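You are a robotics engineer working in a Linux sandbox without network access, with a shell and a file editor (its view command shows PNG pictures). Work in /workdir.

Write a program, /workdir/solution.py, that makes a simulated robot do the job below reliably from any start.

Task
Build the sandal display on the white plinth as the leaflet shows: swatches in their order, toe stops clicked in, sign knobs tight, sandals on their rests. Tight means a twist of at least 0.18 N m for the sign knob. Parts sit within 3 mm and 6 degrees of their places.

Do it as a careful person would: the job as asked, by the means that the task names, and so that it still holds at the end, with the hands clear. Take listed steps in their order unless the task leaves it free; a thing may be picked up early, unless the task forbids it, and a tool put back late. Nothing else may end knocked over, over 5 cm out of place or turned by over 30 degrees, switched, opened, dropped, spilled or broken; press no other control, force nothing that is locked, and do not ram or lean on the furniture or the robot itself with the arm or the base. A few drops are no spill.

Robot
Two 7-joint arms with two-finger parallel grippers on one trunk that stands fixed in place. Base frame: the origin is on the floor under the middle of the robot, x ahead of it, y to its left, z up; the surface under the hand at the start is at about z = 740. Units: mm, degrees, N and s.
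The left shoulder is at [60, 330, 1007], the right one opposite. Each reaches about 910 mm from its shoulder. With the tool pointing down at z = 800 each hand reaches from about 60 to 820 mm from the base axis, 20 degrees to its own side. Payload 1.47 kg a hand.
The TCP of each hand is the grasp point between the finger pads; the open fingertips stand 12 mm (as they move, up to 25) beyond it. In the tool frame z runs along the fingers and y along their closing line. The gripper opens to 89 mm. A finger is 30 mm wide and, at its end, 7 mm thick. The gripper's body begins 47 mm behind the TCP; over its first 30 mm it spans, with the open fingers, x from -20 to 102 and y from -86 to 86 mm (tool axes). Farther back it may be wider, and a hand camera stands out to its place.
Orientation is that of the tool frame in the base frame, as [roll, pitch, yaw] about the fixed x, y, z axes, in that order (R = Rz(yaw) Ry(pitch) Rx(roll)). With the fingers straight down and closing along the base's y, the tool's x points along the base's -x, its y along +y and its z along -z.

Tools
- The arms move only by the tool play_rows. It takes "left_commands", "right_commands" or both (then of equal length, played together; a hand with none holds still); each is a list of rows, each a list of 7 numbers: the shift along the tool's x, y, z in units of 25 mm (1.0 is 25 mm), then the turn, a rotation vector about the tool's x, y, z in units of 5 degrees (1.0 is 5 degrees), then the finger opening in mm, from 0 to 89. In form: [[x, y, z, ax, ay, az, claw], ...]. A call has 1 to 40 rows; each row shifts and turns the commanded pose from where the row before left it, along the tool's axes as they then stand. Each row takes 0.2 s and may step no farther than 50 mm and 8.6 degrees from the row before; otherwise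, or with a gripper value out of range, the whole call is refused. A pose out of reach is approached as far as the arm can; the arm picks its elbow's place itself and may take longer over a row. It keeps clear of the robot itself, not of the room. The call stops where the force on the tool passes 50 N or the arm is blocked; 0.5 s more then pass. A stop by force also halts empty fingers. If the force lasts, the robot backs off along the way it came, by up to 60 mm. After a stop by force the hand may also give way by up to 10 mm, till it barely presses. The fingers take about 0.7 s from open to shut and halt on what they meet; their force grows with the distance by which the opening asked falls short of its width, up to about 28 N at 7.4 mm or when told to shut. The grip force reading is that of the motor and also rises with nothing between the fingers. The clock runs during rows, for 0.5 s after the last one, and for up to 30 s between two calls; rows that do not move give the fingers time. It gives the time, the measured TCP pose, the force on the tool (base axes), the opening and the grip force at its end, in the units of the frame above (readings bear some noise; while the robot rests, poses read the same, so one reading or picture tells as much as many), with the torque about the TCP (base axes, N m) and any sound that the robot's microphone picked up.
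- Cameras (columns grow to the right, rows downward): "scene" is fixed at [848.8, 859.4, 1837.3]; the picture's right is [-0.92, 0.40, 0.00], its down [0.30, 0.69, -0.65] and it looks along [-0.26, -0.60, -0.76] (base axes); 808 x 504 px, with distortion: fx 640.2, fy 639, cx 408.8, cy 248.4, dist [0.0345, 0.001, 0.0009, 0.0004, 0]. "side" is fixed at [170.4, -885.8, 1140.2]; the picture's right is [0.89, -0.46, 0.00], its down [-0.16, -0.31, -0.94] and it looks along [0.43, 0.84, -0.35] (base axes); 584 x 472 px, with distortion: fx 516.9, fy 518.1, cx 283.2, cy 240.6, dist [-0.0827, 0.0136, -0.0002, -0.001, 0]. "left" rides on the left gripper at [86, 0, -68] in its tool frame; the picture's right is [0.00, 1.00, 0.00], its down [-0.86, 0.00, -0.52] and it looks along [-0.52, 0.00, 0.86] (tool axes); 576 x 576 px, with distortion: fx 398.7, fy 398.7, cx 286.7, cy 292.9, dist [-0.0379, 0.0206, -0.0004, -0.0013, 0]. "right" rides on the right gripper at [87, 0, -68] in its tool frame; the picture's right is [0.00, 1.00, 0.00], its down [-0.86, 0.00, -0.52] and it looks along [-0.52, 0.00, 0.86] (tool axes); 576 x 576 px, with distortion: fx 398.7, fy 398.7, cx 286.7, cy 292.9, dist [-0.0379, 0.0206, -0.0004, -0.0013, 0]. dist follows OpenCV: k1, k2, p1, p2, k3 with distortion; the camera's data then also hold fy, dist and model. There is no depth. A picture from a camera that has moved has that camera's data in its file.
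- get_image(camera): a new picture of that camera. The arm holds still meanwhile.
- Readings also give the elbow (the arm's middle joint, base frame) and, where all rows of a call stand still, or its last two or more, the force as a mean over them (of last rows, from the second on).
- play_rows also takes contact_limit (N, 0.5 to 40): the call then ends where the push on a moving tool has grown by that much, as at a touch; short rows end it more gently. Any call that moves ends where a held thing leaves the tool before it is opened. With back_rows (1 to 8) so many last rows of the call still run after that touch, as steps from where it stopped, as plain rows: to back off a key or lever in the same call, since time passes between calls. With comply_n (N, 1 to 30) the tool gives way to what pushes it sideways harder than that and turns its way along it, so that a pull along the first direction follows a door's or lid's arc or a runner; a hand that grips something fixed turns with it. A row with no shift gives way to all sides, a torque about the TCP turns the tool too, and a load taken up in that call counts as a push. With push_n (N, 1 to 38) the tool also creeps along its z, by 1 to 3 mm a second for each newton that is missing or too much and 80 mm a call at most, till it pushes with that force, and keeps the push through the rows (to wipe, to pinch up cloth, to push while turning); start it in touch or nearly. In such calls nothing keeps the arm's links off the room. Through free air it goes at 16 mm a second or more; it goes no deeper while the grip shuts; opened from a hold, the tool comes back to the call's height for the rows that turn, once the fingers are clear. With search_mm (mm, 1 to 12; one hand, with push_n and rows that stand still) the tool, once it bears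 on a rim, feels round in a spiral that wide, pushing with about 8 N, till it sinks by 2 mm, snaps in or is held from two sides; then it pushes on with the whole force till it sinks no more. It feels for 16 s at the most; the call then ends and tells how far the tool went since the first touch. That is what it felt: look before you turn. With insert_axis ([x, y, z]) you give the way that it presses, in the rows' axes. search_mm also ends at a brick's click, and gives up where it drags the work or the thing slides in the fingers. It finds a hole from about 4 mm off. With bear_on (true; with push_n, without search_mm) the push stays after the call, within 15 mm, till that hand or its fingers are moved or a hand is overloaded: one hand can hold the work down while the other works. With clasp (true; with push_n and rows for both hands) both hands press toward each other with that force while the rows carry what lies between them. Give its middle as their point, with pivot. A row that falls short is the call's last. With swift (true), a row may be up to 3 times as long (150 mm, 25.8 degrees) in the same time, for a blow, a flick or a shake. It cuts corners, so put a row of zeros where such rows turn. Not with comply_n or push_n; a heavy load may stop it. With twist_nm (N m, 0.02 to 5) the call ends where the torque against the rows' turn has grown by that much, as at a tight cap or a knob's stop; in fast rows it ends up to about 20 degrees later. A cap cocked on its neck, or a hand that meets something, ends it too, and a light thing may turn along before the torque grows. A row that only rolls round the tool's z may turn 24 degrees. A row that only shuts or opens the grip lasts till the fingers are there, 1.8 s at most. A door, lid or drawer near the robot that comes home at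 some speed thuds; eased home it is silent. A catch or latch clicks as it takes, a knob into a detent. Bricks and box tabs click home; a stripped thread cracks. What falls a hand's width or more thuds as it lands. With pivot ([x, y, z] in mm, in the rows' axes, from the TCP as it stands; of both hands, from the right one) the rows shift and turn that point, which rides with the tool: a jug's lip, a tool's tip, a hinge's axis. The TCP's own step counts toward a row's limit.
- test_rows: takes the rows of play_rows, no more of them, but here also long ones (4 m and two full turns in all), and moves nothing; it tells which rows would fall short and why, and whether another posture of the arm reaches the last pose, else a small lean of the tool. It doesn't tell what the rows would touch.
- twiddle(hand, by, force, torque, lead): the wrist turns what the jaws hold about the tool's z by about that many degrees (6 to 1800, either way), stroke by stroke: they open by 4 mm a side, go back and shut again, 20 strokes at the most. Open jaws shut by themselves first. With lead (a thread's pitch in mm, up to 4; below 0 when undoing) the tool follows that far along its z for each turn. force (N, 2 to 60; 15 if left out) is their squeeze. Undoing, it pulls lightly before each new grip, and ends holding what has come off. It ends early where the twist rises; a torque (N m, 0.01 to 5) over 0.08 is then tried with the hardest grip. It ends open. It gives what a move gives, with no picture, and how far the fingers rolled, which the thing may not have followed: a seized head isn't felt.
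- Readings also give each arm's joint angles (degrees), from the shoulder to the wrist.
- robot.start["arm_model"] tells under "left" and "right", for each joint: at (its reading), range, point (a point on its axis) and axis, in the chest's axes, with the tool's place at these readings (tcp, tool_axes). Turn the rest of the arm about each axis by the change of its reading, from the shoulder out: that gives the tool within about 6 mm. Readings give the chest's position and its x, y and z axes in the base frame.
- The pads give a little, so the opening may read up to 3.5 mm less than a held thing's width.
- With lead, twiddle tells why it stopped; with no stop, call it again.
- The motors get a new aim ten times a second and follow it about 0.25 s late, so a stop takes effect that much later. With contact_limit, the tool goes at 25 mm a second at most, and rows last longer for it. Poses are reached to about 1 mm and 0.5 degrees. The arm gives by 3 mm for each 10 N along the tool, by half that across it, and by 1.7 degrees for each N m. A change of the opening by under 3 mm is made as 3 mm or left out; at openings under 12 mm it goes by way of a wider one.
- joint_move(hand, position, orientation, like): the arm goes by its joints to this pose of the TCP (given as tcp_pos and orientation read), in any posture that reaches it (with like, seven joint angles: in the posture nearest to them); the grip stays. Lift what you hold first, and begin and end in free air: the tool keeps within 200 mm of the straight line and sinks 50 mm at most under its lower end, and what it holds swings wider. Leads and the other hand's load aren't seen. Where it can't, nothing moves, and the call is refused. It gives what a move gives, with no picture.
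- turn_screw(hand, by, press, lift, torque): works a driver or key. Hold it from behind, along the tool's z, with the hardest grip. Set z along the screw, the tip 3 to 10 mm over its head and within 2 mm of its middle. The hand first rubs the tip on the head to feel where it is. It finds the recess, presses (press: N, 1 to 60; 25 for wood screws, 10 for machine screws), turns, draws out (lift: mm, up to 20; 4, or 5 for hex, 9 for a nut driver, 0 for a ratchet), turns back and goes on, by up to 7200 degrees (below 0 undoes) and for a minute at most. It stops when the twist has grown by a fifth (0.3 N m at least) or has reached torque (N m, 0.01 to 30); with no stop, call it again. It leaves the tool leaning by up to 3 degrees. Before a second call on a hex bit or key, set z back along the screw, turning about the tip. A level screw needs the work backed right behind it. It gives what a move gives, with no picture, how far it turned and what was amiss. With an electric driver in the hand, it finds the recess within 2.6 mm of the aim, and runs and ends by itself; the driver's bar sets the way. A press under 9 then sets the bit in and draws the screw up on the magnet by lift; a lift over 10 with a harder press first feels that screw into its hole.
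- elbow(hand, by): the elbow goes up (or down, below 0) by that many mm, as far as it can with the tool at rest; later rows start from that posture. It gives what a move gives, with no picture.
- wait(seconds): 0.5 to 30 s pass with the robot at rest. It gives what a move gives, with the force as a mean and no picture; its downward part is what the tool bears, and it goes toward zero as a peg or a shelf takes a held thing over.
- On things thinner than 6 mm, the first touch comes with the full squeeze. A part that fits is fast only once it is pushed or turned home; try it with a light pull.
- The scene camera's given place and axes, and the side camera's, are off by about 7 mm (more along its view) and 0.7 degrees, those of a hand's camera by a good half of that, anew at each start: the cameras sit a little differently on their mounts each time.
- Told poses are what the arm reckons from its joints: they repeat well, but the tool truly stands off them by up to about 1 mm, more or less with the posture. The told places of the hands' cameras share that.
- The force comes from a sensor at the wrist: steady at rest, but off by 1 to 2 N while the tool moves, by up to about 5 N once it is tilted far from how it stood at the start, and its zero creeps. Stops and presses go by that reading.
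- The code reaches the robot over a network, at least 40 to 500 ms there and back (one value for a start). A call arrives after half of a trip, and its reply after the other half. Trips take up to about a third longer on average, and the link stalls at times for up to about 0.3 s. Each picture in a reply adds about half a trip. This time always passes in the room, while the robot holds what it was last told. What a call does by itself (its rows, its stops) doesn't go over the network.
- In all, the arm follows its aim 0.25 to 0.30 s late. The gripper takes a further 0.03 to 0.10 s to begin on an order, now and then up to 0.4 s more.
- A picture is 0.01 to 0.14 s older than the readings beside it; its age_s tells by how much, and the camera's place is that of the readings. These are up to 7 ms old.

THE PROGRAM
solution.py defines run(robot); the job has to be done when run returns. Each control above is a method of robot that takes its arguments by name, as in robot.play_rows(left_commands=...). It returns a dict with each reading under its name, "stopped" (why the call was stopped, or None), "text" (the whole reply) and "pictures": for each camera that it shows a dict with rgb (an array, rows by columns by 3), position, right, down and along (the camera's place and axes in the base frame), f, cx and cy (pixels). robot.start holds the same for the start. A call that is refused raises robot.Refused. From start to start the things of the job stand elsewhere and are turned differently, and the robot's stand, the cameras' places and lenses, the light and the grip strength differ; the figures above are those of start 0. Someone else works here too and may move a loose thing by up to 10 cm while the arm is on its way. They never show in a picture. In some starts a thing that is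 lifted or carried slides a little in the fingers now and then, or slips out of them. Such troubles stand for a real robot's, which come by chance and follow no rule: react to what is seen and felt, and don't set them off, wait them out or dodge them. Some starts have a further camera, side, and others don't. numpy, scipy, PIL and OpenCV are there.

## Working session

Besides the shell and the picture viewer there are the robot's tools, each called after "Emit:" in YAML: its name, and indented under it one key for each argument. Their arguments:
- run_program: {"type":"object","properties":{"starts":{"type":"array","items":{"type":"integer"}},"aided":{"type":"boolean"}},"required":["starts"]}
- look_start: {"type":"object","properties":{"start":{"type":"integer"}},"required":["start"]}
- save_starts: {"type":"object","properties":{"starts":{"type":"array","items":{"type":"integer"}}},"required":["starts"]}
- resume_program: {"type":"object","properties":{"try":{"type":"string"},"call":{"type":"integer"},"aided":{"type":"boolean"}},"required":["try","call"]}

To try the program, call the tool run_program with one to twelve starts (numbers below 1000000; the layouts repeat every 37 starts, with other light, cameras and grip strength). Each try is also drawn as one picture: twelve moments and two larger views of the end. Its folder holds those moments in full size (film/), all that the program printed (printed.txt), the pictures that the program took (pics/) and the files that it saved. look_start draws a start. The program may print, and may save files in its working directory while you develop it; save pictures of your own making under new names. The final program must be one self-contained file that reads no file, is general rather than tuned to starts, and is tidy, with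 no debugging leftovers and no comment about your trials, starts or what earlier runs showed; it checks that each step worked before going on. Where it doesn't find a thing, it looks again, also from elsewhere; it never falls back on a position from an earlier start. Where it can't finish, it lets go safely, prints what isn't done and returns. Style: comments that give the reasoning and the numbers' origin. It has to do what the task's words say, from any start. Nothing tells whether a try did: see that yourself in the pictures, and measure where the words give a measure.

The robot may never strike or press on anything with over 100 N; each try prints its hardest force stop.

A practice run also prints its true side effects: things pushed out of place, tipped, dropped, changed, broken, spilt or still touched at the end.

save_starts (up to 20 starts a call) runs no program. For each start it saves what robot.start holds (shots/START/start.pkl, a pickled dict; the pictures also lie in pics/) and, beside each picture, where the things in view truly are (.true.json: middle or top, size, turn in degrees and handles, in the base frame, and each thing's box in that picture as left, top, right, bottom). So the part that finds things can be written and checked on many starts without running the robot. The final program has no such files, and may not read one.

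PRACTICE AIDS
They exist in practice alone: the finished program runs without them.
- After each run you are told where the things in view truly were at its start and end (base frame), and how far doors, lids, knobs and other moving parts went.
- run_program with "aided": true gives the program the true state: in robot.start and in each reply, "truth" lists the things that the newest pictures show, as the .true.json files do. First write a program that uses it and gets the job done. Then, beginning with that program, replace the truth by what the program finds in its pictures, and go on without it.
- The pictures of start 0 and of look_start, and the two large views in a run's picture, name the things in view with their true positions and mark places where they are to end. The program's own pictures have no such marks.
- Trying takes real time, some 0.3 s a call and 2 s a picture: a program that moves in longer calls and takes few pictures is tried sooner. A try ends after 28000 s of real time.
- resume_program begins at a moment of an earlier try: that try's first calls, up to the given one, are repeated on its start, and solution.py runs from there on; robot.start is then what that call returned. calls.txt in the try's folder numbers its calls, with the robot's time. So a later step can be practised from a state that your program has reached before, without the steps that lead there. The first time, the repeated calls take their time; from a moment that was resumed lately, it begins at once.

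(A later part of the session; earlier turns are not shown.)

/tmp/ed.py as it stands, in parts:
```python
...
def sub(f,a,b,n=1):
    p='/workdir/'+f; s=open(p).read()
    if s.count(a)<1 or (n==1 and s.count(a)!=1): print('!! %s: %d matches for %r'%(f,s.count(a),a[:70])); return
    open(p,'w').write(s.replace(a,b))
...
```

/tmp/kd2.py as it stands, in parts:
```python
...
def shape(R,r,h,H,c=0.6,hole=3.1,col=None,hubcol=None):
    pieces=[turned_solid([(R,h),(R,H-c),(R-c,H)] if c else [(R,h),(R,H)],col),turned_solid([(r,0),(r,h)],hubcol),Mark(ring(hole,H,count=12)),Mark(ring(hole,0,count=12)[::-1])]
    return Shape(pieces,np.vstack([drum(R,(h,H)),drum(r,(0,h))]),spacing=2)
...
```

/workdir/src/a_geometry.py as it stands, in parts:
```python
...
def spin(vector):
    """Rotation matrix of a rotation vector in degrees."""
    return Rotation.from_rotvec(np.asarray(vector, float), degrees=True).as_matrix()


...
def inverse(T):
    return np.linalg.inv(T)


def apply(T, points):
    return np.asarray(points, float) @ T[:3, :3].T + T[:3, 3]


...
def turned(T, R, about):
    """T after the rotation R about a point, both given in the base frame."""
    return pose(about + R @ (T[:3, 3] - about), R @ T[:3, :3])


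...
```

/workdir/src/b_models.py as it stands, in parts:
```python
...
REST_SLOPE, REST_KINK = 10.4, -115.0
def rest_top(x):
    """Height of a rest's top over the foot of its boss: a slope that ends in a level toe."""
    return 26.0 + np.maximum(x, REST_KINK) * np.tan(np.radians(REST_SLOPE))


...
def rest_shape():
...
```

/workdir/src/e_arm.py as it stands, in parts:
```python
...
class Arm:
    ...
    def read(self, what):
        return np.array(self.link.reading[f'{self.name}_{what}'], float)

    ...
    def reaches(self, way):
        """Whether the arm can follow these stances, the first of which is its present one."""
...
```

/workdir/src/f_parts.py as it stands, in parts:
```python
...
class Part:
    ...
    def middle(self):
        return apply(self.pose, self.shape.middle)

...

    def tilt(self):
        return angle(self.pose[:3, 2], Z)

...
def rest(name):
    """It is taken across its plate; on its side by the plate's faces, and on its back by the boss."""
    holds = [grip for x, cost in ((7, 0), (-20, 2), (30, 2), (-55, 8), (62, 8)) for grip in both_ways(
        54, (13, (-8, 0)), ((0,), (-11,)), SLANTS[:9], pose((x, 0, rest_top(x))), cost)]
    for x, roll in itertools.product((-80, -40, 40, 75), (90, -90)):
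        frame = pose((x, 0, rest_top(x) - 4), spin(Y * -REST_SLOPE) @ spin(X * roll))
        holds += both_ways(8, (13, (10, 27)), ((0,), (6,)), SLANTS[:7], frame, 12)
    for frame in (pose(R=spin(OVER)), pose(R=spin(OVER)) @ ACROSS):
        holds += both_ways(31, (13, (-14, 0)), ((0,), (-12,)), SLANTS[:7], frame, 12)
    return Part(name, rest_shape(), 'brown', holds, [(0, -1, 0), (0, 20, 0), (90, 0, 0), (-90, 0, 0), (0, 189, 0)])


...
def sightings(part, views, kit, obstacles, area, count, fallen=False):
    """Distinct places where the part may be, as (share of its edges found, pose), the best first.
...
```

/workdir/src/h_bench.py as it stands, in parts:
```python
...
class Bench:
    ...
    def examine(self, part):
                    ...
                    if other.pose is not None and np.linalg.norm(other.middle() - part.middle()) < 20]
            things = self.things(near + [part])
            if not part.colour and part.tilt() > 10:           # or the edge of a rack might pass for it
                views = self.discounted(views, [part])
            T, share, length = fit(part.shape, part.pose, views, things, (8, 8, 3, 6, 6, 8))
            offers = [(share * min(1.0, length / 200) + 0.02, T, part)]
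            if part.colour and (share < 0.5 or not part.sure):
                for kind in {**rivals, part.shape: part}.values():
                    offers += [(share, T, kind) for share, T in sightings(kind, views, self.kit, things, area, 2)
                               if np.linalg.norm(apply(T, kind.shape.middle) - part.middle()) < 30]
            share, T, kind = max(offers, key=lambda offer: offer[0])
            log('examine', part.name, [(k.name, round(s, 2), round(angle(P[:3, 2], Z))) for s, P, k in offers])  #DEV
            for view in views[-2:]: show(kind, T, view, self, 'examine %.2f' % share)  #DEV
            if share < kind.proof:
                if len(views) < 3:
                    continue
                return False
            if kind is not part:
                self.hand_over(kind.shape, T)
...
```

View /workdir/v/s.png

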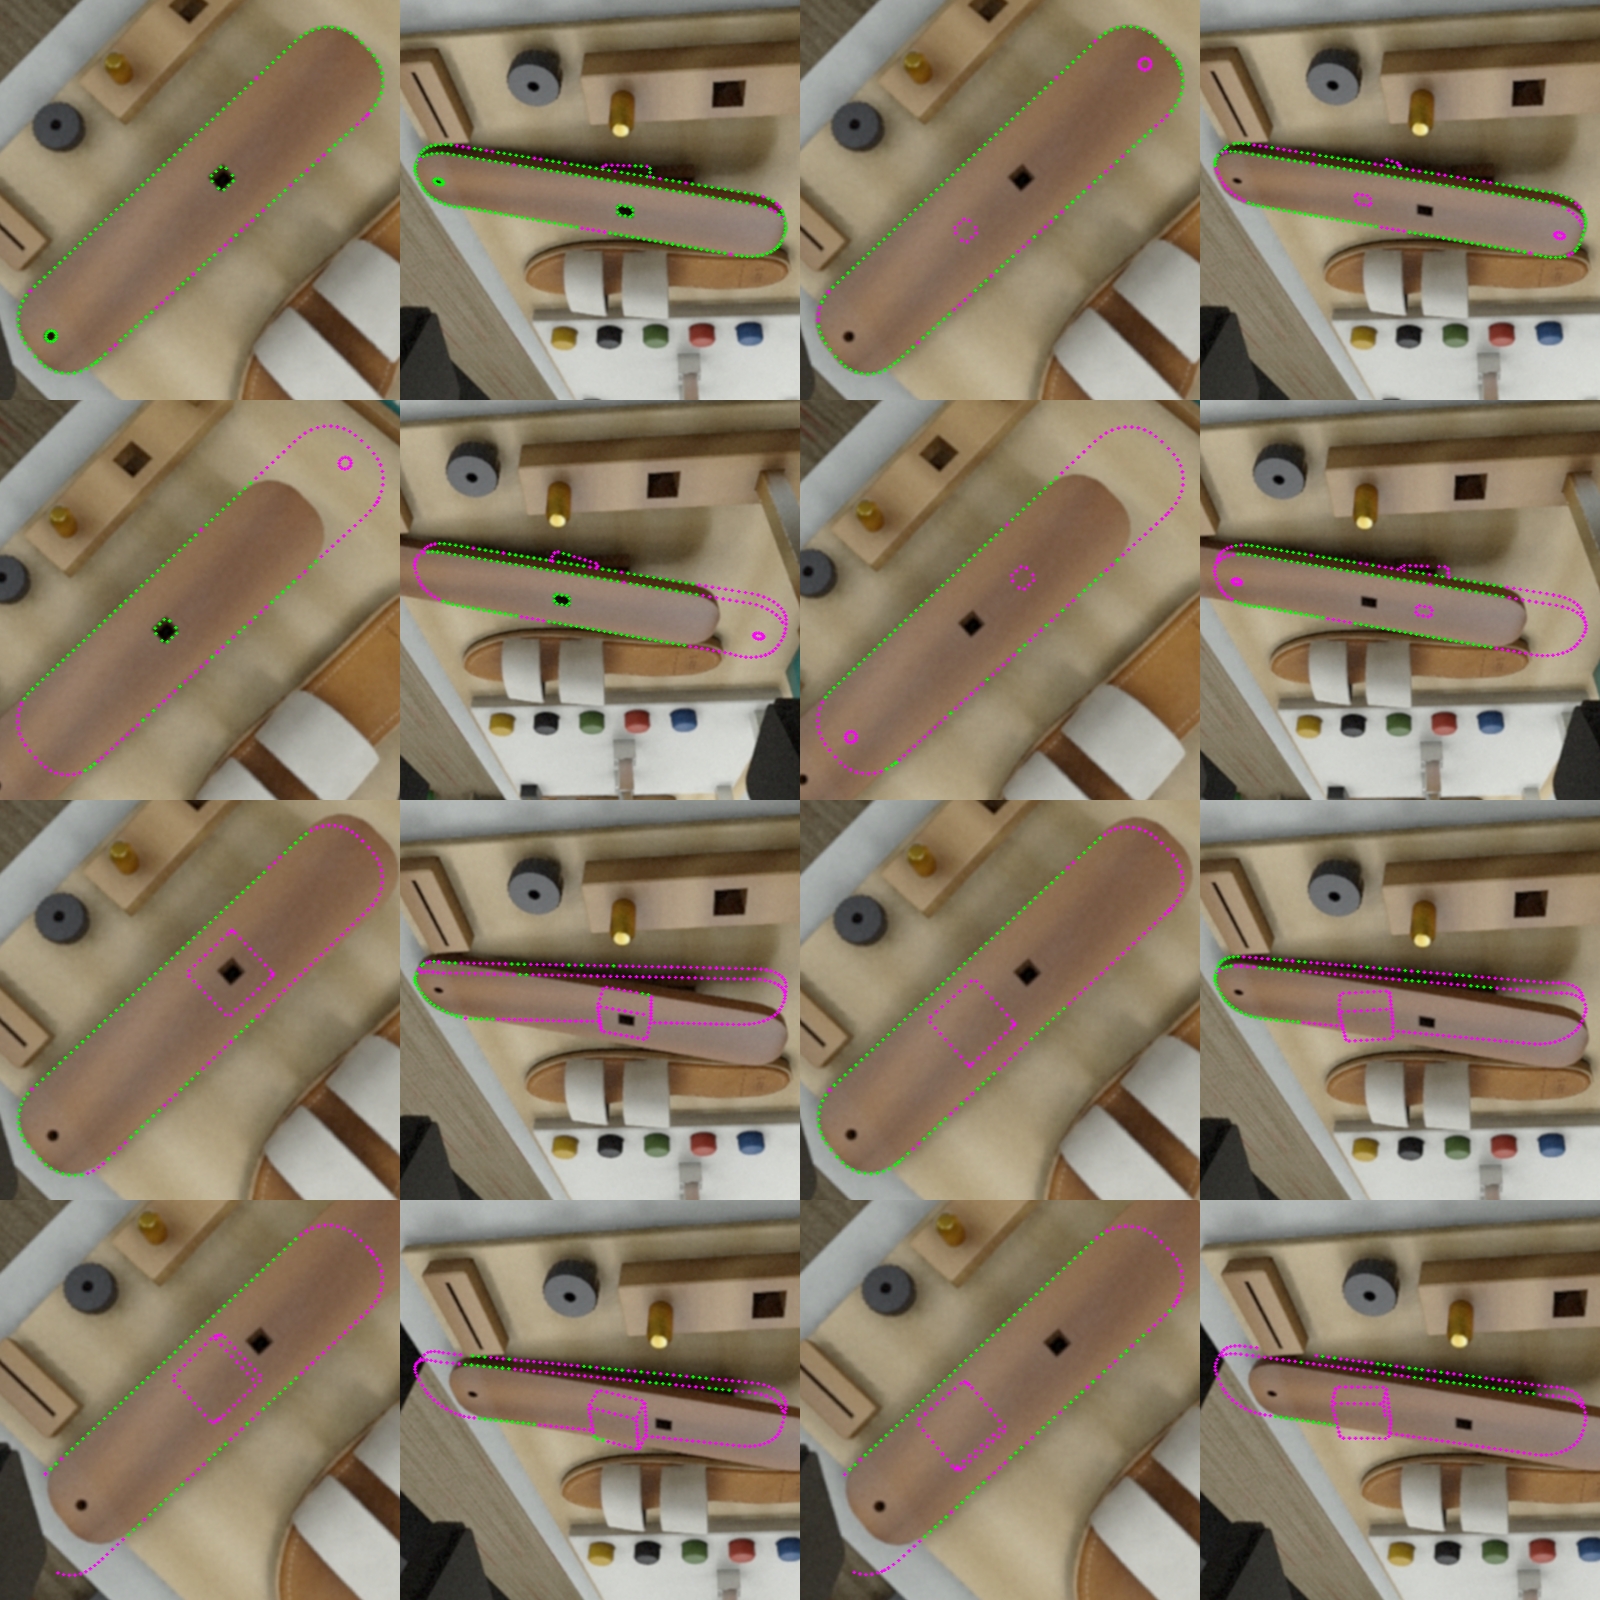

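```bash
cd /workdir; cat src/c_vision.py
```

```text
# ----------------------------------------------------------------------------------------------
# Seeing. A part is placed by pulling its model's edges onto the edges in one or more pictures.
# ----------------------------------------------------------------------------------------------


class Seat:
    """What is learnt about one hand: its arm's offset, its camera's true seat and colour cast."""

    def __init__(self):
        self.offset, self.mount, self.white = np.zeros(3), np.eye(4), np.ones(3, np.float32)


class View:
    """One picture of a hand camera, with the camera's pose and the part that the fingers hide."""

    def __init__(self, picture, told_tool, opening, seat):
        axes = np.array([picture[key] for key in ('right', 'down', 'along')], float).T
        self.told = pose(picture['position'], Rotation.from_matrix(axes).as_matrix())
        self.told_tool, self.opening, self.seat = told_tool, opening, seat
        self.focal = np.array([picture['f'], picture.get('fy', picture['f'])])
        self.centre = np.array([picture['cx'], picture['cy']])
        self.dist = np.array(picture.get('dist', np.zeros(5)), float)
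        self.rgb = cv2.GaussianBlur(np.ascontiguousarray(picture['rgb']), (0, 0), 0.7)
        self.others = np.zeros((0, 5, 3))      # the other arm, where it may be in the way
        self.update()

    def update(self):
        self.tool = shifted(self.told_tool, self.seat.offset)
        self.camera = shifted(self.told, self.seat.offset) @ self.seat.mount
        self.eye = self.camera[:3, 3]
        self.maps, self.news = {}, None
        self.open = np.ones(self.rgb.shape[:2], np.uint8)
        palm = box((-24, 24), (-53, 53), (-56, -46))
        for points in corners(moved(grown(np.vstack([finger_boxes(self.opening), palm]), 1.0), self.tool)):
            if self.local(points)[:, 2].min() > 15:
                cv2.fillConvexPoly(self.open, cv2.convexHull(self.project(points).round().astype(np.int32)), 0)

    def local(self, points):
        return (points - self.eye) @ self.camera[:3, :3]

    def project(self, points):
        q = self.local(np.asarray(points, float))
        xy = np.clip(q[..., :2] / np.maximum(q[..., 2:], 1.0), -3, 3)
        x, y = xy[..., 0], xy[..., 1]
        k1, k2, p1, p2, k3 = self.dist
        r = np.minimum(x * x + y * y, 1.5)         # the lens model holds only inside the picture
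        scale = 1 + r * (k1 + r * (k2 + r * k3))
        return self.centre + self.focal * np.stack([x * scale + 2 * p1 * x * y + p2 * (r + 2 * x * x),
                                                    y * scale + 2 * p2 * x * y + p1 * (r + 2 * y * y)], -1)

    def rays(self, pixels):
        lens = np.array([[self.focal[0], 0, self.centre[0]], [0, self.focal[1], self.centre[1]], [0, 0, 1]])
        flat = cv2.undistortPoints(np.asarray(pixels, float).reshape(-1, 1, 2), lens, self.dist)[:, 0]
        return unit(np.c_[flat, np.ones(len(flat))] @ self.camera[:3, :3].T)

    def sample(self, image, pixels):
        return cv2.remap(image, pixels.astype(np.float32), None, cv2.INTER_LINEAR, borderMode=cv2.BORDER_REPLICATE)

    def shows(self, points, obstacles=()):
        """Which points lie in the picture, hidden neither by the fingers nor by the boxes."""
        pixels = self.project(points)
        ok = (self.local(points)[:, 2] > 30) & ((pixels > 4) & (pixels < np.array(self.open.shape[::-1]) - 5)).all(1)
        ok[ok] = self.open[pixels[ok, 1].astype(int), pixels[ok, 0].astype(int)] > 0
        for boxes in (obstacles, self.others):
            if len(boxes) and ok.any():
                ok[ok] = ray_lengths(self.eye, points[ok] - self.eye, boxes) > 1
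        return ok

    def discounted(self, things, boxes, table, leaflet):
        """The same view, in which edges count little off the table, on the leaflet, and where known
        things (pairs of shape and pose) or the boxes account for them."""
        view, size = copy.copy(self), self.open.shape[::-1]
        rays = self.rays(np.stack(np.meshgrid(*(np.arange(2, pixels, 4) for pixels in size)), -1))
        to_table, to_leaflet, to_above = (ray_lengths(self.eye, rays, solid)
                                          for solid in (table, leaflet, grown(table, (15, 15, 50))))
        on_table = (np.isfinite(to_above) & (to_table <= to_leaflet)).reshape(len(self.open[2::4]), -1)
        view.news = 0.25 + 0.75 * cv2.resize(cv2.erode(on_table.astype(np.float32), np.ones((3, 3))), size)
        neighbours = [(a, a | bit) for a in range(8) for bit in (1, 2, 4) if not a & bit]
        ends = corners(np.vstack([boxes, table]))[:, neighbours]
        points = np.vstack([np.linspace(a, b, int(np.linalg.norm(b - a) / 2) + 2) for a, b in ends.reshape(-1, 2, 3)])
        pixels = [self.project(points[self.shows(points, grown(np.vstack([boxes, table]), -1.5))])]
        pixels += [visible_edges(shape, T, self, ())[2] for shape, T in things]
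        for u, v in np.vstack(pixels).round().astype(int):
            cv2.circle(view.news, (u, v), 3, 0.25, -1)
        return view

    def picture(self):
        if 'picture' not in self.maps:
            self.maps['picture'] = self.rgb.astype(np.float32)
        return self.maps['picture']

    def colour(self, name):
        """For each pixel, from 0 to 1, how well it goes with one of the kit's colours."""
        if name not in self.maps:
            if len(self.maps) > 3:
                self.maps.clear()              # they take 1.3 MB each and are quickly made anew
            self.maps[name] = colour_map(self.picture() / self.seat.white, name)
        return self.maps[name]


def ramp(value, zero, one):
    return np.clip((value - zero) / (one - zero), 0, 1).astype(np.float32)


def colour_map(rgb, name):
    """The kit's colours lie well apart in u = log(r/g) and w = log(g/b), whatever the exposure.

    The board is at (0.13, 0.26), the racks at (0.23, 0.32), table and plinth at (0, 0)."""
    r, g, b = np.moveaxis(np.log(rgb + 6), 2, 0)
    u, w = r - g, g - b
    if name in ('black', 'white'):
        small = cv2.medianBlur(cv2.resize(g, None, fx=0.125, fy=0.125, interpolation=cv2.INTER_AREA), 3)
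        bright = cv2.resize(cv2.blur(cv2.dilate(small, np.ones((17, 17))), (9, 9)), g.shape[::-1])
        if name == 'white':
            return ramp(np.abs(u + w), 0.3, 0.14) * ramp(np.abs(u), 0.16, 0.08) * ramp(g - bright, -1.2, -0.8)
        tint = 0.22 * ramp(g - bright, -1.0, -2.0)           # dark faces take on the board's colour
        return (ramp(g - bright, -0.3, -0.65) * ramp(np.abs(u + w) - 1.5 * tint, 0.3, 0.16)
                * ramp(np.abs(u) - tint, 0.2, 0.1))
    return {'blue': lambda: ramp(w, -0.13, -0.26) * ramp(u, 0.0, -0.12),
            'teal': lambda: ramp(u, -0.12, -0.28) * ramp(np.abs(w), 0.32, 0.2),
            'green': lambda: ramp(u, 0.0, -0.12) * ramp(w, 0.18, 0.3),
            'red': lambda: ramp(u - w, 0.18, 0.36),
            'yellow': lambda: ramp(w - 2.2 * u, -0.05, 0.2) * ramp(w, 0.42, 0.65) * ramp(u, -0.02, 0.06),
            'brass': lambda: ramp(w - 1.7 * u, 0.05, 0.3) * ramp(w, 0.42, 0.7) * ramp(u, -0.02, 0.06),
            'tan': lambda: ramp(u, 0.27, 0.37) * ramp(w - u, -0.02, 0.1) * ramp(w - 2 * u, 0.15, 0.0),
            'brown': lambda: ramp(u - 0.5 * w, 0.09, 0.15) * ramp(w - u, 0.18, 0.06) * ramp(u - w, 0.36, 0.22),
            }[name]()


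def visible_edges(shape, T, view, obstacles):
    """The model's edge points that a view shows, with their pixels and outward normals."""
    eye = apply(inverse(T), view.eye)
    sight = eye - shape.points
    front_a, front_b = ((face * sight).sum(1) > 0 for face in (shape.face_a, shape.face_b))
    outline = front_a ^ front_b
    # A crease is told from the outline only where neither of its faces is seen at a graze.
    square_on = np.minimum((shape.face_a * unit(sight)).sum(1), (shape.face_b * unit(sight)).sum(1)) > 0.15
    index = np.nonzero(outline | (square_on & shape.sharp))[0]
    for k, piece in enumerate(shape.pieces):
        if piece.planes is not None and len(shape.pieces) > 1:
            depth = shape.points[index] @ piece.planes[:, :3].T + piece.planes[:, 3] + 0.2
            rate = sight[index] @ piece.planes[:, :3].T + 1e-9
            enter = np.where(rate < 0, -depth / rate, 0).max(1)
            leave = np.where(rate > 0, -depth / rate, 1).min(1)
            index = index[(enter >= leave) | (shape.piece[index] == k)]
    index = index[view.shows(apply(T, shape.points[index]), obstacles)]
    points, steps = apply(T, shape.points[index]), shape.steps[index] @ T[:3, :3].T
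    pixels = view.project(points)
    along = view.project(points + steps / 2) - view.project(points - steps / 2)
    normals = unit(along[:, ::-1] * (1, -1))
    outward = np.where(shape.mark[index, None], np.cross(shape.steps, shape.face_a)[index],
                       (shape.face_a + shape.face_b)[index])
    flip = ((view.project(points + unit(outward) @ T[:3, :3].T) - pixels) * normals).sum(1) < 0
    normals[flip] *= -1
    return index, points, pixels, normals, np.linalg.norm(along, axis=1), (outline | shape.mark)[index]


class Match:
    """For each visible edge point of a model, the likeliest edge in the picture within reach."""

    def __init__(self, shape, T, view, obstacles, reach):
        index, self.points, self.pixels, self.normals, length, outline = visible_edges(shape, T, view, obstacles)
        self.index, self.length = index, length * np.where(outline, 1.0, 0.4)
        if not len(index):
            self.offset = self.strength = np.zeros(0)
            self.slope = np.zeros((0, 3))
            return
        span = int(np.ceil(reach)) + 1
        steps = np.arange(-span - 4, span + 5)
        line = self.pixels[:, None] + steps[:, None] * self.normals[:, None]
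        beside = self.normals[:, None, ::-1] * (1.3, -1.3)
        rgb = sum(view.sample(view.picture(), line + k * beside) for k in (-1, 0, 1)) / 3

        def at(values, by):
            return values[:, 4 + by:values.shape[1] - 4 + by]

        step = at(rgb, 1) - at(rgb, -1)
        rise = np.linalg.norm(step, axis=2)
        # Contrast relative to the brightness there; the 25 keeps grain in the dark from counting.
        contrast = rise / (np.linalg.norm(at(rgb, 2) + at(rgb, -2), axis=2) / 2 + 25)
        score = contrast ** 2 / (contrast ** 2 + 0.07 ** 2)
        score[shape.hole[index]] *= step[shape.hole[index]].sum(2) > 0         # holes are darker inside
        for k, piece in enumerate(shape.pieces):
            mine = shape.piece[index] == k
            if piece.colour and mine.any():
                member = view.sample(view.colour(piece.colour), line[mine])
                inside, outside = ((at(member, 2 * s) + at(member, 4 * s)) / 2 for s in (-1, 1))
                score[mine] *= (0.1 + 0.9 * inside) * np.where(outline[mine, None], 1 - 0.7 * outside,
                                                               0.1 + 0.9 * outside)
        if view.news is not None:
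            score *= at(view.sample(view.news, line), 0)
        before, here, after = rise[:, :-2], rise[:, 1:-1], rise[:, 2:]
        score = score[:, 1:-1] * (here >= before) * (here > after)
        place = steps[5:-5] + 0.5 * (before - after) / np.minimum(before + after - 2 * here, -1e-6)
        best = np.arange(len(index)), (score * np.exp(-(steps[5:-5] / (reach + 1)) ** 2)).argmax(1)
        self.strength = score[best]
        self.offset = np.where(self.strength > 0, place[best], 0)
        # How many pixels the edge moves along its normal for each mm that the point moves.
        q, scaled = view.local(self.points), self.normals * view.focal
        slope = np.c_[scaled, -(scaled * q[:, :2]).sum(1) / q[:, 2]] / q[:, 2:]
        self.slope = slope @ view.camera[:3, :3].T

    def weights(self):
        """Neighbouring points err alike, so a view counts as 30 independent ones at most."""
        return self.strength * self.length / max(self.length.sum() / 30, 6.0)

    def by_motion(self, about):
        """Pixels per mm of shift and per degree of turn about a point, in the base frame."""
        return np.c_[self.slope, np.radians(np.cross(self.points - about, self.slope))]

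    def support(self, only=slice(None), width=1.2):
        """The length, in pixels, of the model's edges that the picture bears out."""
        return (self.length * self.strength * np.exp(-0.5 * (self.offset / width) ** 2))[only].sum()


def robust_step(J, offsets, weights, prior, drift, scale):
    """Least squares that disregard stray matches, with a prior that pulls drift back to zero."""
    step = np.zeros(J.shape[1])
    for width in (2 * scale, scale, scale):
        w = weights / (1 + ((offsets - J @ step) / width) ** 2) ** 2
        step = np.linalg.solve(J.T @ (J * w[:, None]) + np.diag(prior), J.T @ (w * offsets) - prior * drift)
    return step


# How far a first guess may be off: mm along and degrees about x, y and z.
ON_SURFACE = np.array([20, 20, 0.02, 0.02, 0.02, 20])
ANY_POSE = np.array([20, 20, 10, 20, 20, 20])
STANDING = np.array([1.2, 1.2, 0.4, 1, 1, 2])              # of a part that has been seen before
IN_A_HAND = np.array([1.5, 1.5, 1.5, 2, 2, 2])


def fit(shape, T, views, obstacles, doubt=ANY_POSE, reaches=(12, 8, 5, 3, 2, 2), axes=np.eye(3)):
    """The pose near T that suits the views, the share of its edges found, and their length."""
    drift, frame = np.zeros(6), np.kron(np.eye(2), axes)
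    obstacles = [between(view.eye, apply(T, shape.middle), shape.size.max(), obstacles) for view in views]
    for reach in reaches:
        about = apply(T, shape.middle)
        matches = [Match(shape, T, view, boxes, reach) for view, boxes in zip(views, obstacles)]
        step = robust_step(np.vstack([m.by_motion(about) for m in matches]) @ frame,
                           np.hstack([m.offset for m in matches]), np.hstack([m.weights() for m in matches]),
                           1.0 / np.square(doubt), drift, 0.6 + reach / 3)
        drift += step
        step = frame @ step
        T = shifted(turned(T, spin(step[3:]), about), step[:3])
    matches = [Match(shape, T, view, boxes, 2) for view, boxes in zip(views, obstacles)]
    length = sum(m.length.sum() for m in matches)
    return T, sum(m.support() for m in matches) / (length + 20), length


def best_fit(shape, starts, *arguments):
    return max((fit(shape, T, *arguments) for T in starts), key=lambda result: result[1])


def between(eye, point, size, boxes):
    """Those of the boxes that may hide something of this size at the point."""
    if not len(boxes):
        return boxes
    z = unit(point - eye)
    x = unit(np.cross(z, X if abs(z[0]) < 0.9 else Y))
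    half = size / 2 + 20
    beam = box((-half, half), (-half, half), (0, np.linalg.norm(point - eye) + half),
               pose(eye, np.c_[x, np.cross(z, x), z]))
    return grown(boxes[box_gaps(np.repeat(beam, len(boxes), 0), boxes) < 0], -0.8)


def find_plinth(plinth, views, height):
    """Coarse pose of the plinth: a pale rectangle with a rim of warm-coloured board round it.

    Floor and table can pass for that, so the wells and sockets must be seen in it as well."""
    guesses, cell = [], 3.0
    u, v = np.meshgrid(np.arange(100, 1000, cell), np.arange(-500, 500, cell), indexing='ij')
    for yaw in range(-12, 13, 3):
        frame = pose((0, 0, height), spin(Z * yaw))
        points = apply(frame, np.c_[u.ravel(), v.ravel(), np.zeros(u.size)])
        total, seen = np.zeros(u.shape), np.zeros(u.shape)
        for view in views:
            rgb = view.sample(view.picture(), view.project(points).reshape(*u.shape, 2)) + 6
            shown = view.shows(points).reshape(u.shape)
            total += np.log(rgb[..., 0] / rgb[..., 2]) * shown
            seen += shown

        def band(x, y, at=(0, 0)):
            size = (int(y / cell) | 1, int(x / cell) | 1)
            sums = [np.roll(cv2.blur(a, size), [-round(s / cell) for s in at], (0, 1)) for a in (total, seen)]
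            return np.where(sums[1] > 0.3, sums[0] / (sums[1] + 1e-6), np.nan)

        inside = band(300, 280)
        rims = [band(9, 280, (s * 163, 0)) for s in (1, -1)] + [band(300, 9, (0, s * 153)) for s in (1, -1)]
        contrast = np.nan_to_num(np.array(rims) - inside)
        score = (contrast.mean(0) + contrast.min(0)) / 2
        for _ in range(3):
            i, j = np.unravel_index(score.argmax(), score.shape)
            guesses.append((score[i, j], frame @ pose((u[i, j], v[i, j], 0))))
            score[np.hypot(u - u[i, j], v - v[i, j]) < 60] = 0
    tried = []
    for _, guess in sorted(guesses, key=lambda entry: -entry[0]):
        if len(tried) < 5 and all(np.linalg.norm((guess - T)[:3, 3]) > 40 for T in tried):
            tried.append(guess)
            for view in views:
                T = fit(plinth, guess, [view], (), (20, 20, 10, 1, 1, 5), (20, 12, 8, 5, 3, 2))[0]
                match = Match(plinth, T, view, (), 2)
                holes = plinth.hole[match.index]
                if match.support(only=holes) > max(150, 0.35 * match.length[holes].sum()):
                    return pose((*T[:2, 3], height), spin(Z * yaw_of(T)))
    return None


def calibrate(plinth, kit, views, obstacles, height_known):
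    """Fit the plinth's pose and the seats of the cameras that took the views, all together.

    Returns the pose and, for each view, the share of the plinth's edges that was found."""
    seats = list({id(view.seat): view.seat for view in views}.values())
    # The plinth lies level. As stated, a camera's seat is off by some 4 mm and 0.4 degrees and
    # an arm by about 1 mm. Turning hands tell all of these apart, except for the height.
    free = 0.01 if height_known else 1.0
    doubt = np.array([30, 30, 10 * free, 0.05, 0.05, 5] + [6, 6, 6, 0.6, 0.6, 0.6, 1, 1, free] * len(seats))
    drift = np.zeros(len(doubt))
    for reach in (5, 3, 2, 2) if height_known else (22, 16, 12, 8, 5, 3, 2):
        matches = [Match(plinth, kit, view, grown(moved(obstacles, kit), -0.8), reach) for view in views]
        rows = []
        for view, match in zip(views, matches):
            J, at = np.zeros((len(match.offset), len(doubt))), 6 + 9 * seats.index(view.seat)
            J[:, :6] = match.by_motion(kit[:3, 3])
            J[:, at:at + 6] = -match.by_motion(view.eye) @ np.kron(np.eye(2), view.camera[:3, :3])
            J[:, at + 6:at + 9] = -match.slope
            rows.append(J)
        step = robust_step(np.vstack(rows), np.hstack([m.offset for m in matches]),
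                           np.hstack([m.weights() for m in matches]), 1.0 / doubt ** 2, drift, 0.8 + reach / 3)
        drift += step
        kit = pose(kit[:3, 3] + step[:3], spin(step[3:6]) @ kit[:3, :3])
        for seat, change in zip(seats, step[6:].reshape(-1, 9)):
            seat.mount = seat.mount @ pose(change[:3], spin(change[3:6]))
            seat.offset = seat.offset + change[6:]
        for view in views:
            view.update()
    return kit, [m.support() / (m.length.sum() + 20) for m in matches]


def white_of(views, kit):
    """A camera's colour cast, from the plinth's white top."""
    grid = np.mgrid[-100:101:10, -90:91:10, 0:1].reshape(3, -1).T
    points = apply(kit, grid)
    rgb = np.vstack([view.sample(view.picture(), view.project(points)[None])[0, view.shows(points)] for view in views])
    rgb = rgb[rgb.max(1) <= max(245, np.percentile(rgb.max(1), 20))]          # clipped pixels have no cast
    return np.median(rgb / rgb[:, 1:2], axis=0).astype(np.float32)
```

```bash
cd /workdir; cat /tmp/ed.py; cat > /tmp/e1.py <<'E'
exec(open('/tmp/ed.py').read())
sub(H,"""                    offers += [(share, T, kind) for share, T in sightings(kind, views, self.kit, things, area, 2)
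                               if np.linalg.norm(apply(T, kind.shape.middle) - part.middle()) < 30]
""","""                    offers += [(share, T, kind) for share, T in sightings(kind, views, self.kit, things, area, 2)
                               if kind.reaches(T, part.middle())]
""")
sub(F,"""    def tilt(self):
""","""    def reaches(self, T, point):
        \"\"\"Whether at that pose it covers a point, or nearly; a long part does so even if it has slid far lengthwise.\"\"\"
        beyond = np.abs(apply(inverse(T), point) - self.shape.middle) - np.maximum(self.shape.size / 2 - 14, 0)
        return np.linalg.norm(np.maximum(beyond, 0)) < 30

    def tilt(self):
""")
sub(F,"""    return Part(name, rest_shape(), 'brown', holds, [(0, -1, 0), (0, 20, 0), (90, 0, 0), (-90, 0, 0), (0, 189, 0)])
""","""    part = Part(name, rest_shape(), 'brown', holds, [(0, -1, 0), (0, 20, 0), (90, 0, 0), (-90, 0, 0), (0, 189, 0)])
    # End for end about the middle of its plate, only its holes tell the difference.
    part.doubles = [turned(np.eye(4), spin(spin(Y * -REST_SLOPE) @ Z * 180), (-20, 0, rest_top(-20)))]
    return part
""")
E
python /tmp/e1.py; cat /tmp/kn2.py; cat dev/fallen.py; cat dev/mock.py | head -120
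```

```text
import sys
def sub(f,a,b,n=1):
    p='/workdir/'+f; s=open(p).read()
    if s.count(a)<1 or (n==1 and s.count(a)!=1): print('!! %s: %d matches for %r'%(f,s.count(a),a[:70])); return
    open(p,'w').write(s.replace(a,b))
def between(f,a,b,new):
    "replace from the start of a up to (not including) b"
    p='/workdir/'+f; s=open(p).read(); i=s.index(a); j=s.index(b,i+1) if b else len(s)
    open(p,'w').write(s[:i]+new+s[j:])
B,C,Dd,Ee,F,H,I,J=['src/'+x+'.py' for x in 'b_models c_vision d_body e_arm f_parts h_bench i_porter j_builder'.split()]
exec(open('/workdir/dev/lib.py').read())
k=knob('k'); FL=flipped(k.shape,OVER); sw=swatch('black'); ho=holder()
def test(tag,V,kit,things,ims,show=False):
    A=sum(np.eye(3)-np.outer(v.camera[:3,2],v.camera[:3,2]) for v in V); b=sum((np.eye(3)-np.outer(v.camera[:3,2],v.camera[:3,2]))@v.eye for v in V); p=np.linalg.solve(A,b)
    x,y,z=apply(inverse(kit),p); area=((x-58,x+58),(y-58,y+58)); out=[]
    S=[s for s in sightings(k,V,kit,things,area,2)]
    riv=[max([s for s,T in sightings(q,V,kit,things,area,2)],default=0) for q in (sw,ho)]
    if not S: print(tag,'none',np.round(riv,2)); return
    s,T=S[0]; low=apply(inverse(kit)@T,k.shape.vertices); over=(low[:,2]-floor_height(low[:,0],low[:,1])).min()
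    print(tag,'knob %.2f'%s,'next',[round(float(q),2) for q,_ in S[1:3]],'swatch %.2f holder %.2f'%tuple(riv),'tilt %.0f over %.1f'%(angle(T[:3,2],Z),over),'evidence %.0f / %.0f'%(k.evidence(T,V,things),k.evidence(T@FL,V,things)),flush=True)
    if show: ims+=[label(overlay(k.shape,T,v,(),160,10,0.5),tag[-12:]) for v in V]
ims=[]
if sys.argv[1]=='bad':
  for run,xy,ns in [('040_start326',(595,45),(721,724)),('040_start326',(595,45),(745,748)),('040_start336',(495,-5),(726,731)),('040_start336',(495,-5),(745,749)),('040_start336',(495,-5),(690,693))]:
    kit,get=final_run(run,xy); test('%s %s'%(run,ns),[get(n) for n in ns],kit,moved(fixture_boxes(),kit),ims,True)
  save('s.png',sheet(ims,10))
else:
  for run in sys.argv[2:]:
    D=run_data(run); kit=D['final']['kit']; calls=[v['call'] for v in D['views']]; seen=set()
    for line in open(D['dir']+'/log.txt'):
        w=line.split()
        if len(w)>4 and w[2]=='examine' and any(q in line.split('[')[0] for q in sys.argv[1].split(',')):
            name=line.split('examine ')[1].split(' [')[0]; c=int(w[0]); i=calls.index(c)
            if name in seen: continue
            seen.add(name); test('%s %d %s'%(run,c,name),[view_at(D,calls[i-1]),view_at(D,c)],kit,moved(fixture_boxes(),kit),ims,True)
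  save('s_%s.png'%sys.argv[1][:4],sheet(ims,10))
"mock: a part lies somewhere at random when its step comes"
NOMAIN=1
exec(open('/workdir/dev/mock.py').read())
seed=int(sys.argv[1]); kinds=sys.argv[2].split(','); count=int(sys.argv[3])
def prepare(n,upto):
    f=Fake(n); b=Builder(f); f.setup(b); layout(n,f,b)
    b.knobs[1].pose=b.kit@pose((-120,330,-16)); b.knobs[-1].pose=b.kit@pose((-120,-330,-16))
    keepb=b.bring
    def bring(part,place): part.pose=place.goals()[0]@place.settles; part.sure=True
    b.bring=bring; b.click=lambda *a:setattr(b.link,'snaps',b.link.snaps+1); b.square=lambda *a:None; b.tighten=lambda p:None
    for words,work in b.steps()[1:upto]: work()
    b.bring=keepb; del b.click,b.square,b.tighten
    for a in b.arms: b.park(a)
    return f,b
STEP=dict(post=(8,9),rest=(10,11),stop=(12,13),pole=(14,15),sign=(16,16),knob=(17,18),holder=(6,6),swatch=(3,5))
if VERB:
    _plan=Porter.plan
    def plan(s,part,place,limit=np.inf):
        t=s.taking(part,part.pose@part.alike(),part.grips); g=s.giving(part,place,part.grips)[0]
        ang=np.array([round(angle(x.tool[:3,2],-Z)) for x in part.grips])
        for a,b_,arm in zip(t,g,s.arms):
            A=np.isfinite(a.cost).any(0); B=np.isfinite(b_.cost).any(0)
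            print('  diag',type(place).__name__,len(place.poses),arm.name,'take',sorted(set(ang[A].tolist())),'give',sorted(set(ang[B].tolist())),'both',(A&B).sum(),'onward',np.isfinite(place.onward).mean().round(2))
        return _plan(s,part,place,limit)
    Porter.plan=plan
    Porter.recover=lambda s:1/0
for k in ([count] if VERB else range(count)):
  for kind in kinds:
    dice=np.random.default_rng([seed,k,len(kind),ord(kind[1])]); n=int(dice.integers(37)); s=int(dice.integers(2)); side=(1,-1)[s]; step=STEP[kind][s]
    f,b=prepare(n,step)
    part=dict(post=b.posts[side],rest=b.rests[side],stop=b.stops[side],pole=b.poles[side],sign=b.sign,knob=b.knobs[side],holder=b.holder,swatch=b.swatches[b.order[step-1]] if kind=='swatch' else 0)[kind]
    src=apply(inverse(b.kit),part.middle()); part.pose=None
    dst=dict(post=(0,50*side),rest=(0,50*side),stop=(-127,50*side),pole=(138,118*side),sign=(138,0),knob=(138,118*side),holder=RECESS,swatch=WELLS[2])[kind]
    for _ in range(3000):
        lies=part.lies if kind!='sign' else part.lies[1:]
        if kind=='rest': lies=[part.lies[i] for i in (0,2,3,4)]
        if kind in('knob','swatch'): lies=[l for l in lies if abs(l[2,2])>.99 or abs(l[2,2])<.01]
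        lie=lies[dice.integers(len(lies))]; t=dice.random(); xy=src[:2]*(1-t)+np.array(dst)*t+dice.normal(0,40,2)
        T=pose((*xy,0),spin(Z*dice.uniform(0,360))@lie@spin(Z*(dice.uniform(0,360) if part.turns==24 else 0)))@pose(-part.shape.middle)
        v=apply(T,corners(part.shape.boxes).reshape(-1,3)); fl=floor_height(v[:,0],v[:,1])
        if (np.ptp(fl)>0 and kind!='sign') or v[:,0].min()<-197 or v[:,1].max()>472: continue
        fl=[fl.max()]
        T=b.kit@shifted(T,Z*(fl[0]-v[:,2].min()+0.05))
        if clearance(np.array([moved(part.shape.boxes,shifted(T,Z*u)) for u in (0,15,30,50)]),b.surroundings()).min()>0: break
    part.pose=levelled(T,part); part.sure=True
    picks=[]; pk=b.pick; t0=time.time(); where=apply(inverse(b.kit),part.middle()).round()
    def pick(e): picks.append(e.arm.name[0].upper()+('air' if e.place.in_air else 'stop' if isinstance(e.place,Stopover) else '')); pk(e)
    b.pick=pick; info=(k,kind,side,'layout',n,b.kit[:2,3],where,'tilt',round(part.tilt()),'dir',round(np.degrees(np.arctan2(*part.pose[1::-1,2]))))
    try: b.steps()[step][1](); res='ok'
    except Trouble as e: res='FAILED %s'%e
    except Exception: res='CRASH '+traceback.format_exc()[-(60 if VERB else 600):]
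    print(*info,picks,res,'cpu %.0f'%(time.time()-t0),flush=True)
"kinematic mock: runs the planner over the saved layouts without the simulator"
exec(open('/workdir/dev/lib.py').read())
import time,traceback
VERB=os.environ.get('V')
def log(*a):
    if VERB or (a[0] in ('TROUBLE','stroke','  click poses') and 'NOMAIN' not in globals()): print('   ',*a)
class Refused(Exception): pass
class Fake:
    Refused=Refused
    def __init__(s,n):
        s.start=pickle.load(open(f'/workdir/shots/{n}/start.pkl','rb')); s.r=dict(s.start); s.t=0; s.calls=0
    def setup(s,b): s.arms={a.name:a for a in b.arms}; s.T={a.name:a.told() for a in b.arms}; s.b=b
    def walk(s,h,rows):
        T=s.T[h]; out=[]
        for r in rows:
            T=T@pose(np.array(r[:3])*25,spin(np.array(r[3:6])*5)); out.append(T)
        return np.array(out)
    def test_rows(s,**k):
        (key,rows),=k.items(); h=key.split('_')[0]; s.calls+=1
        if len(rows)>40: raise Refused('long')
        P=Posture(s.arms[h].shoulder,s.walk(h,rows))
        return dict(text='ok' if np.isfinite(P.strain()).all() else 'fall short')
    def play_rows(s,**k):
        s.calls+=1; n=0; s.r['text']=''; s.r['stopped']=None
        if len([h for h in s.T if h+'_commands' in k])==2:
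            assert len(k['left_commands'])==len(k['right_commands']); s.r['text']='heard: snap'
        for h in s.T:
            rows=k.get(h+'_commands')
            if rows is None: continue
            R=np.array(rows); f=3 if k.get('swift') else 1
            assert 1<=len(rows)<=40 and np.linalg.norm(R[:,:3],axis=1).max()<=2*f and np.linalg.norm(R[:,3:6],axis=1).max()<=1.72*f,(R,)
            T=s.T[h]=s.walk(h,rows)[-1]; a=s.arms[h]; P=Posture(a.shoulder,T[None]); n=len(rows)
            j=list(s.r[h+'_joint angles']); j[6]=P.roll[0]*a.roll_sign
            s.r.update({h+'_tcp_pos':T[:3,3].tolist(),h+'_orientation':Rotation.from_matrix(T[:3,:3]).as_euler('xyz',degrees=True).tolist(),h+'_joint angles':j,h+'_elbow':P.elbow[0].tolist(),h+'_gripper_width':rows[-1][6] or (a.span if a.part else 27 if s.knob else 0)})
        s.t+=0.2*n+0.8; s.r['t']=s.t; return dict(s.r)
    def elbow(s,**k): return dict(s.r)
    knob=False
Arm.holds=lambda s:True
Bench.snap=lambda s,a:type('V',(),dict(others=np.zeros((0,5,3)),tool=a.tool(),camera=a.tool()@CAMERA))()
Bench.confirm=lambda s,*a,**k:True
Bench.check_plinth=lambda s:np.eye(4)
Porter.toe_height=lambda s,*a:0
Builder.ticket_lean=lambda s:0
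def _sp(s,side):
    part=s.poles[side]; T=s.kit@pose((POLE_X,side*POLE_Y,0)); points=apply(T,[Z*ROD_TOP,Z*(SIGN_Z-40)]); arm=s.use(s.nearer(points[0])); out=[]
    for slant in (X,-side*Y):
        v=s.look(arm,points,230,lambda sight,tools:0.4*angle(sight,0.7*slant-Z),[part,s.sign],leans=(-35,-20,0,20,40,55)); out.append((v.camera[:3,2].round(2),round(np.linalg.norm(v.camera[:3,3]-points.mean(0)))))
    print('   sight',side,arm.name,out)
    return POLE_X,side*POLE_Y,0
Builder.sight_pole=_sp
Arm.play_clear=Arm.play
Porter.check_hold=lambda s,*a:True
def _loc(s,p): v=[]; s.close_look(p,v); s.close_look(p,v); p.sure=True
Bench.locate=_loc
def _t(s,p):
    a,T,st=s.stroke_for(p); p.pose=shifted(p.pose,Z*-6)
Builder.tighten=_t
def layout(n,f,b):
    T={}
    for x in glob.glob(f'/workdir/shots/{n}/pics/*.true.json'):
        for t in json.load(open(x))['things']: T[(t['name'],tuple(t['centre']))]=t
    T=list(T.values()); sp=[t for t in T if t['name']=='sign pole' and t['centre'][1]>0][0]
    b.kit=pose((sp['centre'][0]-75,sp['centre'][1]-410,765)); b.unseen=b.unseen[:0]; b.order=list(PRINTED)
    b.leaflet=grown(moved(leaflet_shape().boxes,pose((240,48,-25))),5)
    b.ticket.pose=b.kit@pose((-143.3,407,-13),spin(Y*3))
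    for side in SIDES:
        b.posts[side].pose=b.kit@pose((20,side*RACK_Y,-14)); b.poles[side].pose=b.kit@pose((75,side*RACK_Y,-14)); b.stops[side].pose=b.kit@pose((-35,side*RACK_Y,6))
        b.rests[side].pose=b.kit@pose((-9.5,side*325,-3.4),spin(Y*-3)); b.knobs[side].pose=b.kit@pose((-190,side*350,-25))
    for p in b.parts: p.sure=p.pose is not None
    def put(p,t,yaw,tilt=np.eye(3)): p.pose=levelled(pose(t['centre'],tilt@spin(Z*yaw))@pose(-p.shape.middle),p)
    for t in T:
        k=apply(inverse(b.kit),t['centre']); out=X*np.sign(k[0]) if abs(k[0]-10)-179>abs(k[1])-439 else Y*np.sign(k[1])
        if 'swatch' in t['name']:
            p=b.swatches[t['name'].split()[0]]; put(p,t,0,spin(np.cross(Z,out)*t['tilt']))
            low=apply(p.pose,p.shape.vertices)[:,2].min(); p.pose[2,3]+=max(0,740-low)
        if 'holder' in t['name']:
            b.holder.pose=pose(t['centre'],spin(Z*(t['yaw']+90))@spin(Y*t['tilt']))@pose(-b.holder.shape.middle)
        if 'sandal' in t['name']: put(b.sandals[int(np.sign(k[1]))],t,t['yaw']+180)
        if t['name']=='display sign': b.sign.pose=pose(t['centre'],spin(Z*(t['yaw']+90))@spin(Y*t['tilt']))@pose(-b.sign.shape.middle)
    for k,p in enumerate(b.parts):
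        if p.pose is None: print('   unseen',p.name); p.pose=b.kit@pose((120+3*k,-200-9*k,-16))
for n in map(int,sys.argv[1:] if 'NOMAIN' not in globals() else []):
    f=Fake(n); b=Builder(f); f.setup(b); layout(n,f,b); t0=time.time(); picks=[]
    pk=b.pick
    def pick(e): picks.append(e.part.name.split()[-2][:2]+e.part.name.split()[-1][:2]+e.arm.name[0].upper() if ' ' in e.part.name else e.part.name[:3]); pk(e)
    b.pick=pick
    for words,work in b.steps()[1:]:
        try: work()
        except Trouble as e: print('   FAILED',words,e)
    print(n,b.kit[:2,3],'cpu %.0f t %.0f calls %d'%(time.time()-t0,f.t,f.calls),len(picks),' '.join(picks),flush=True)
```

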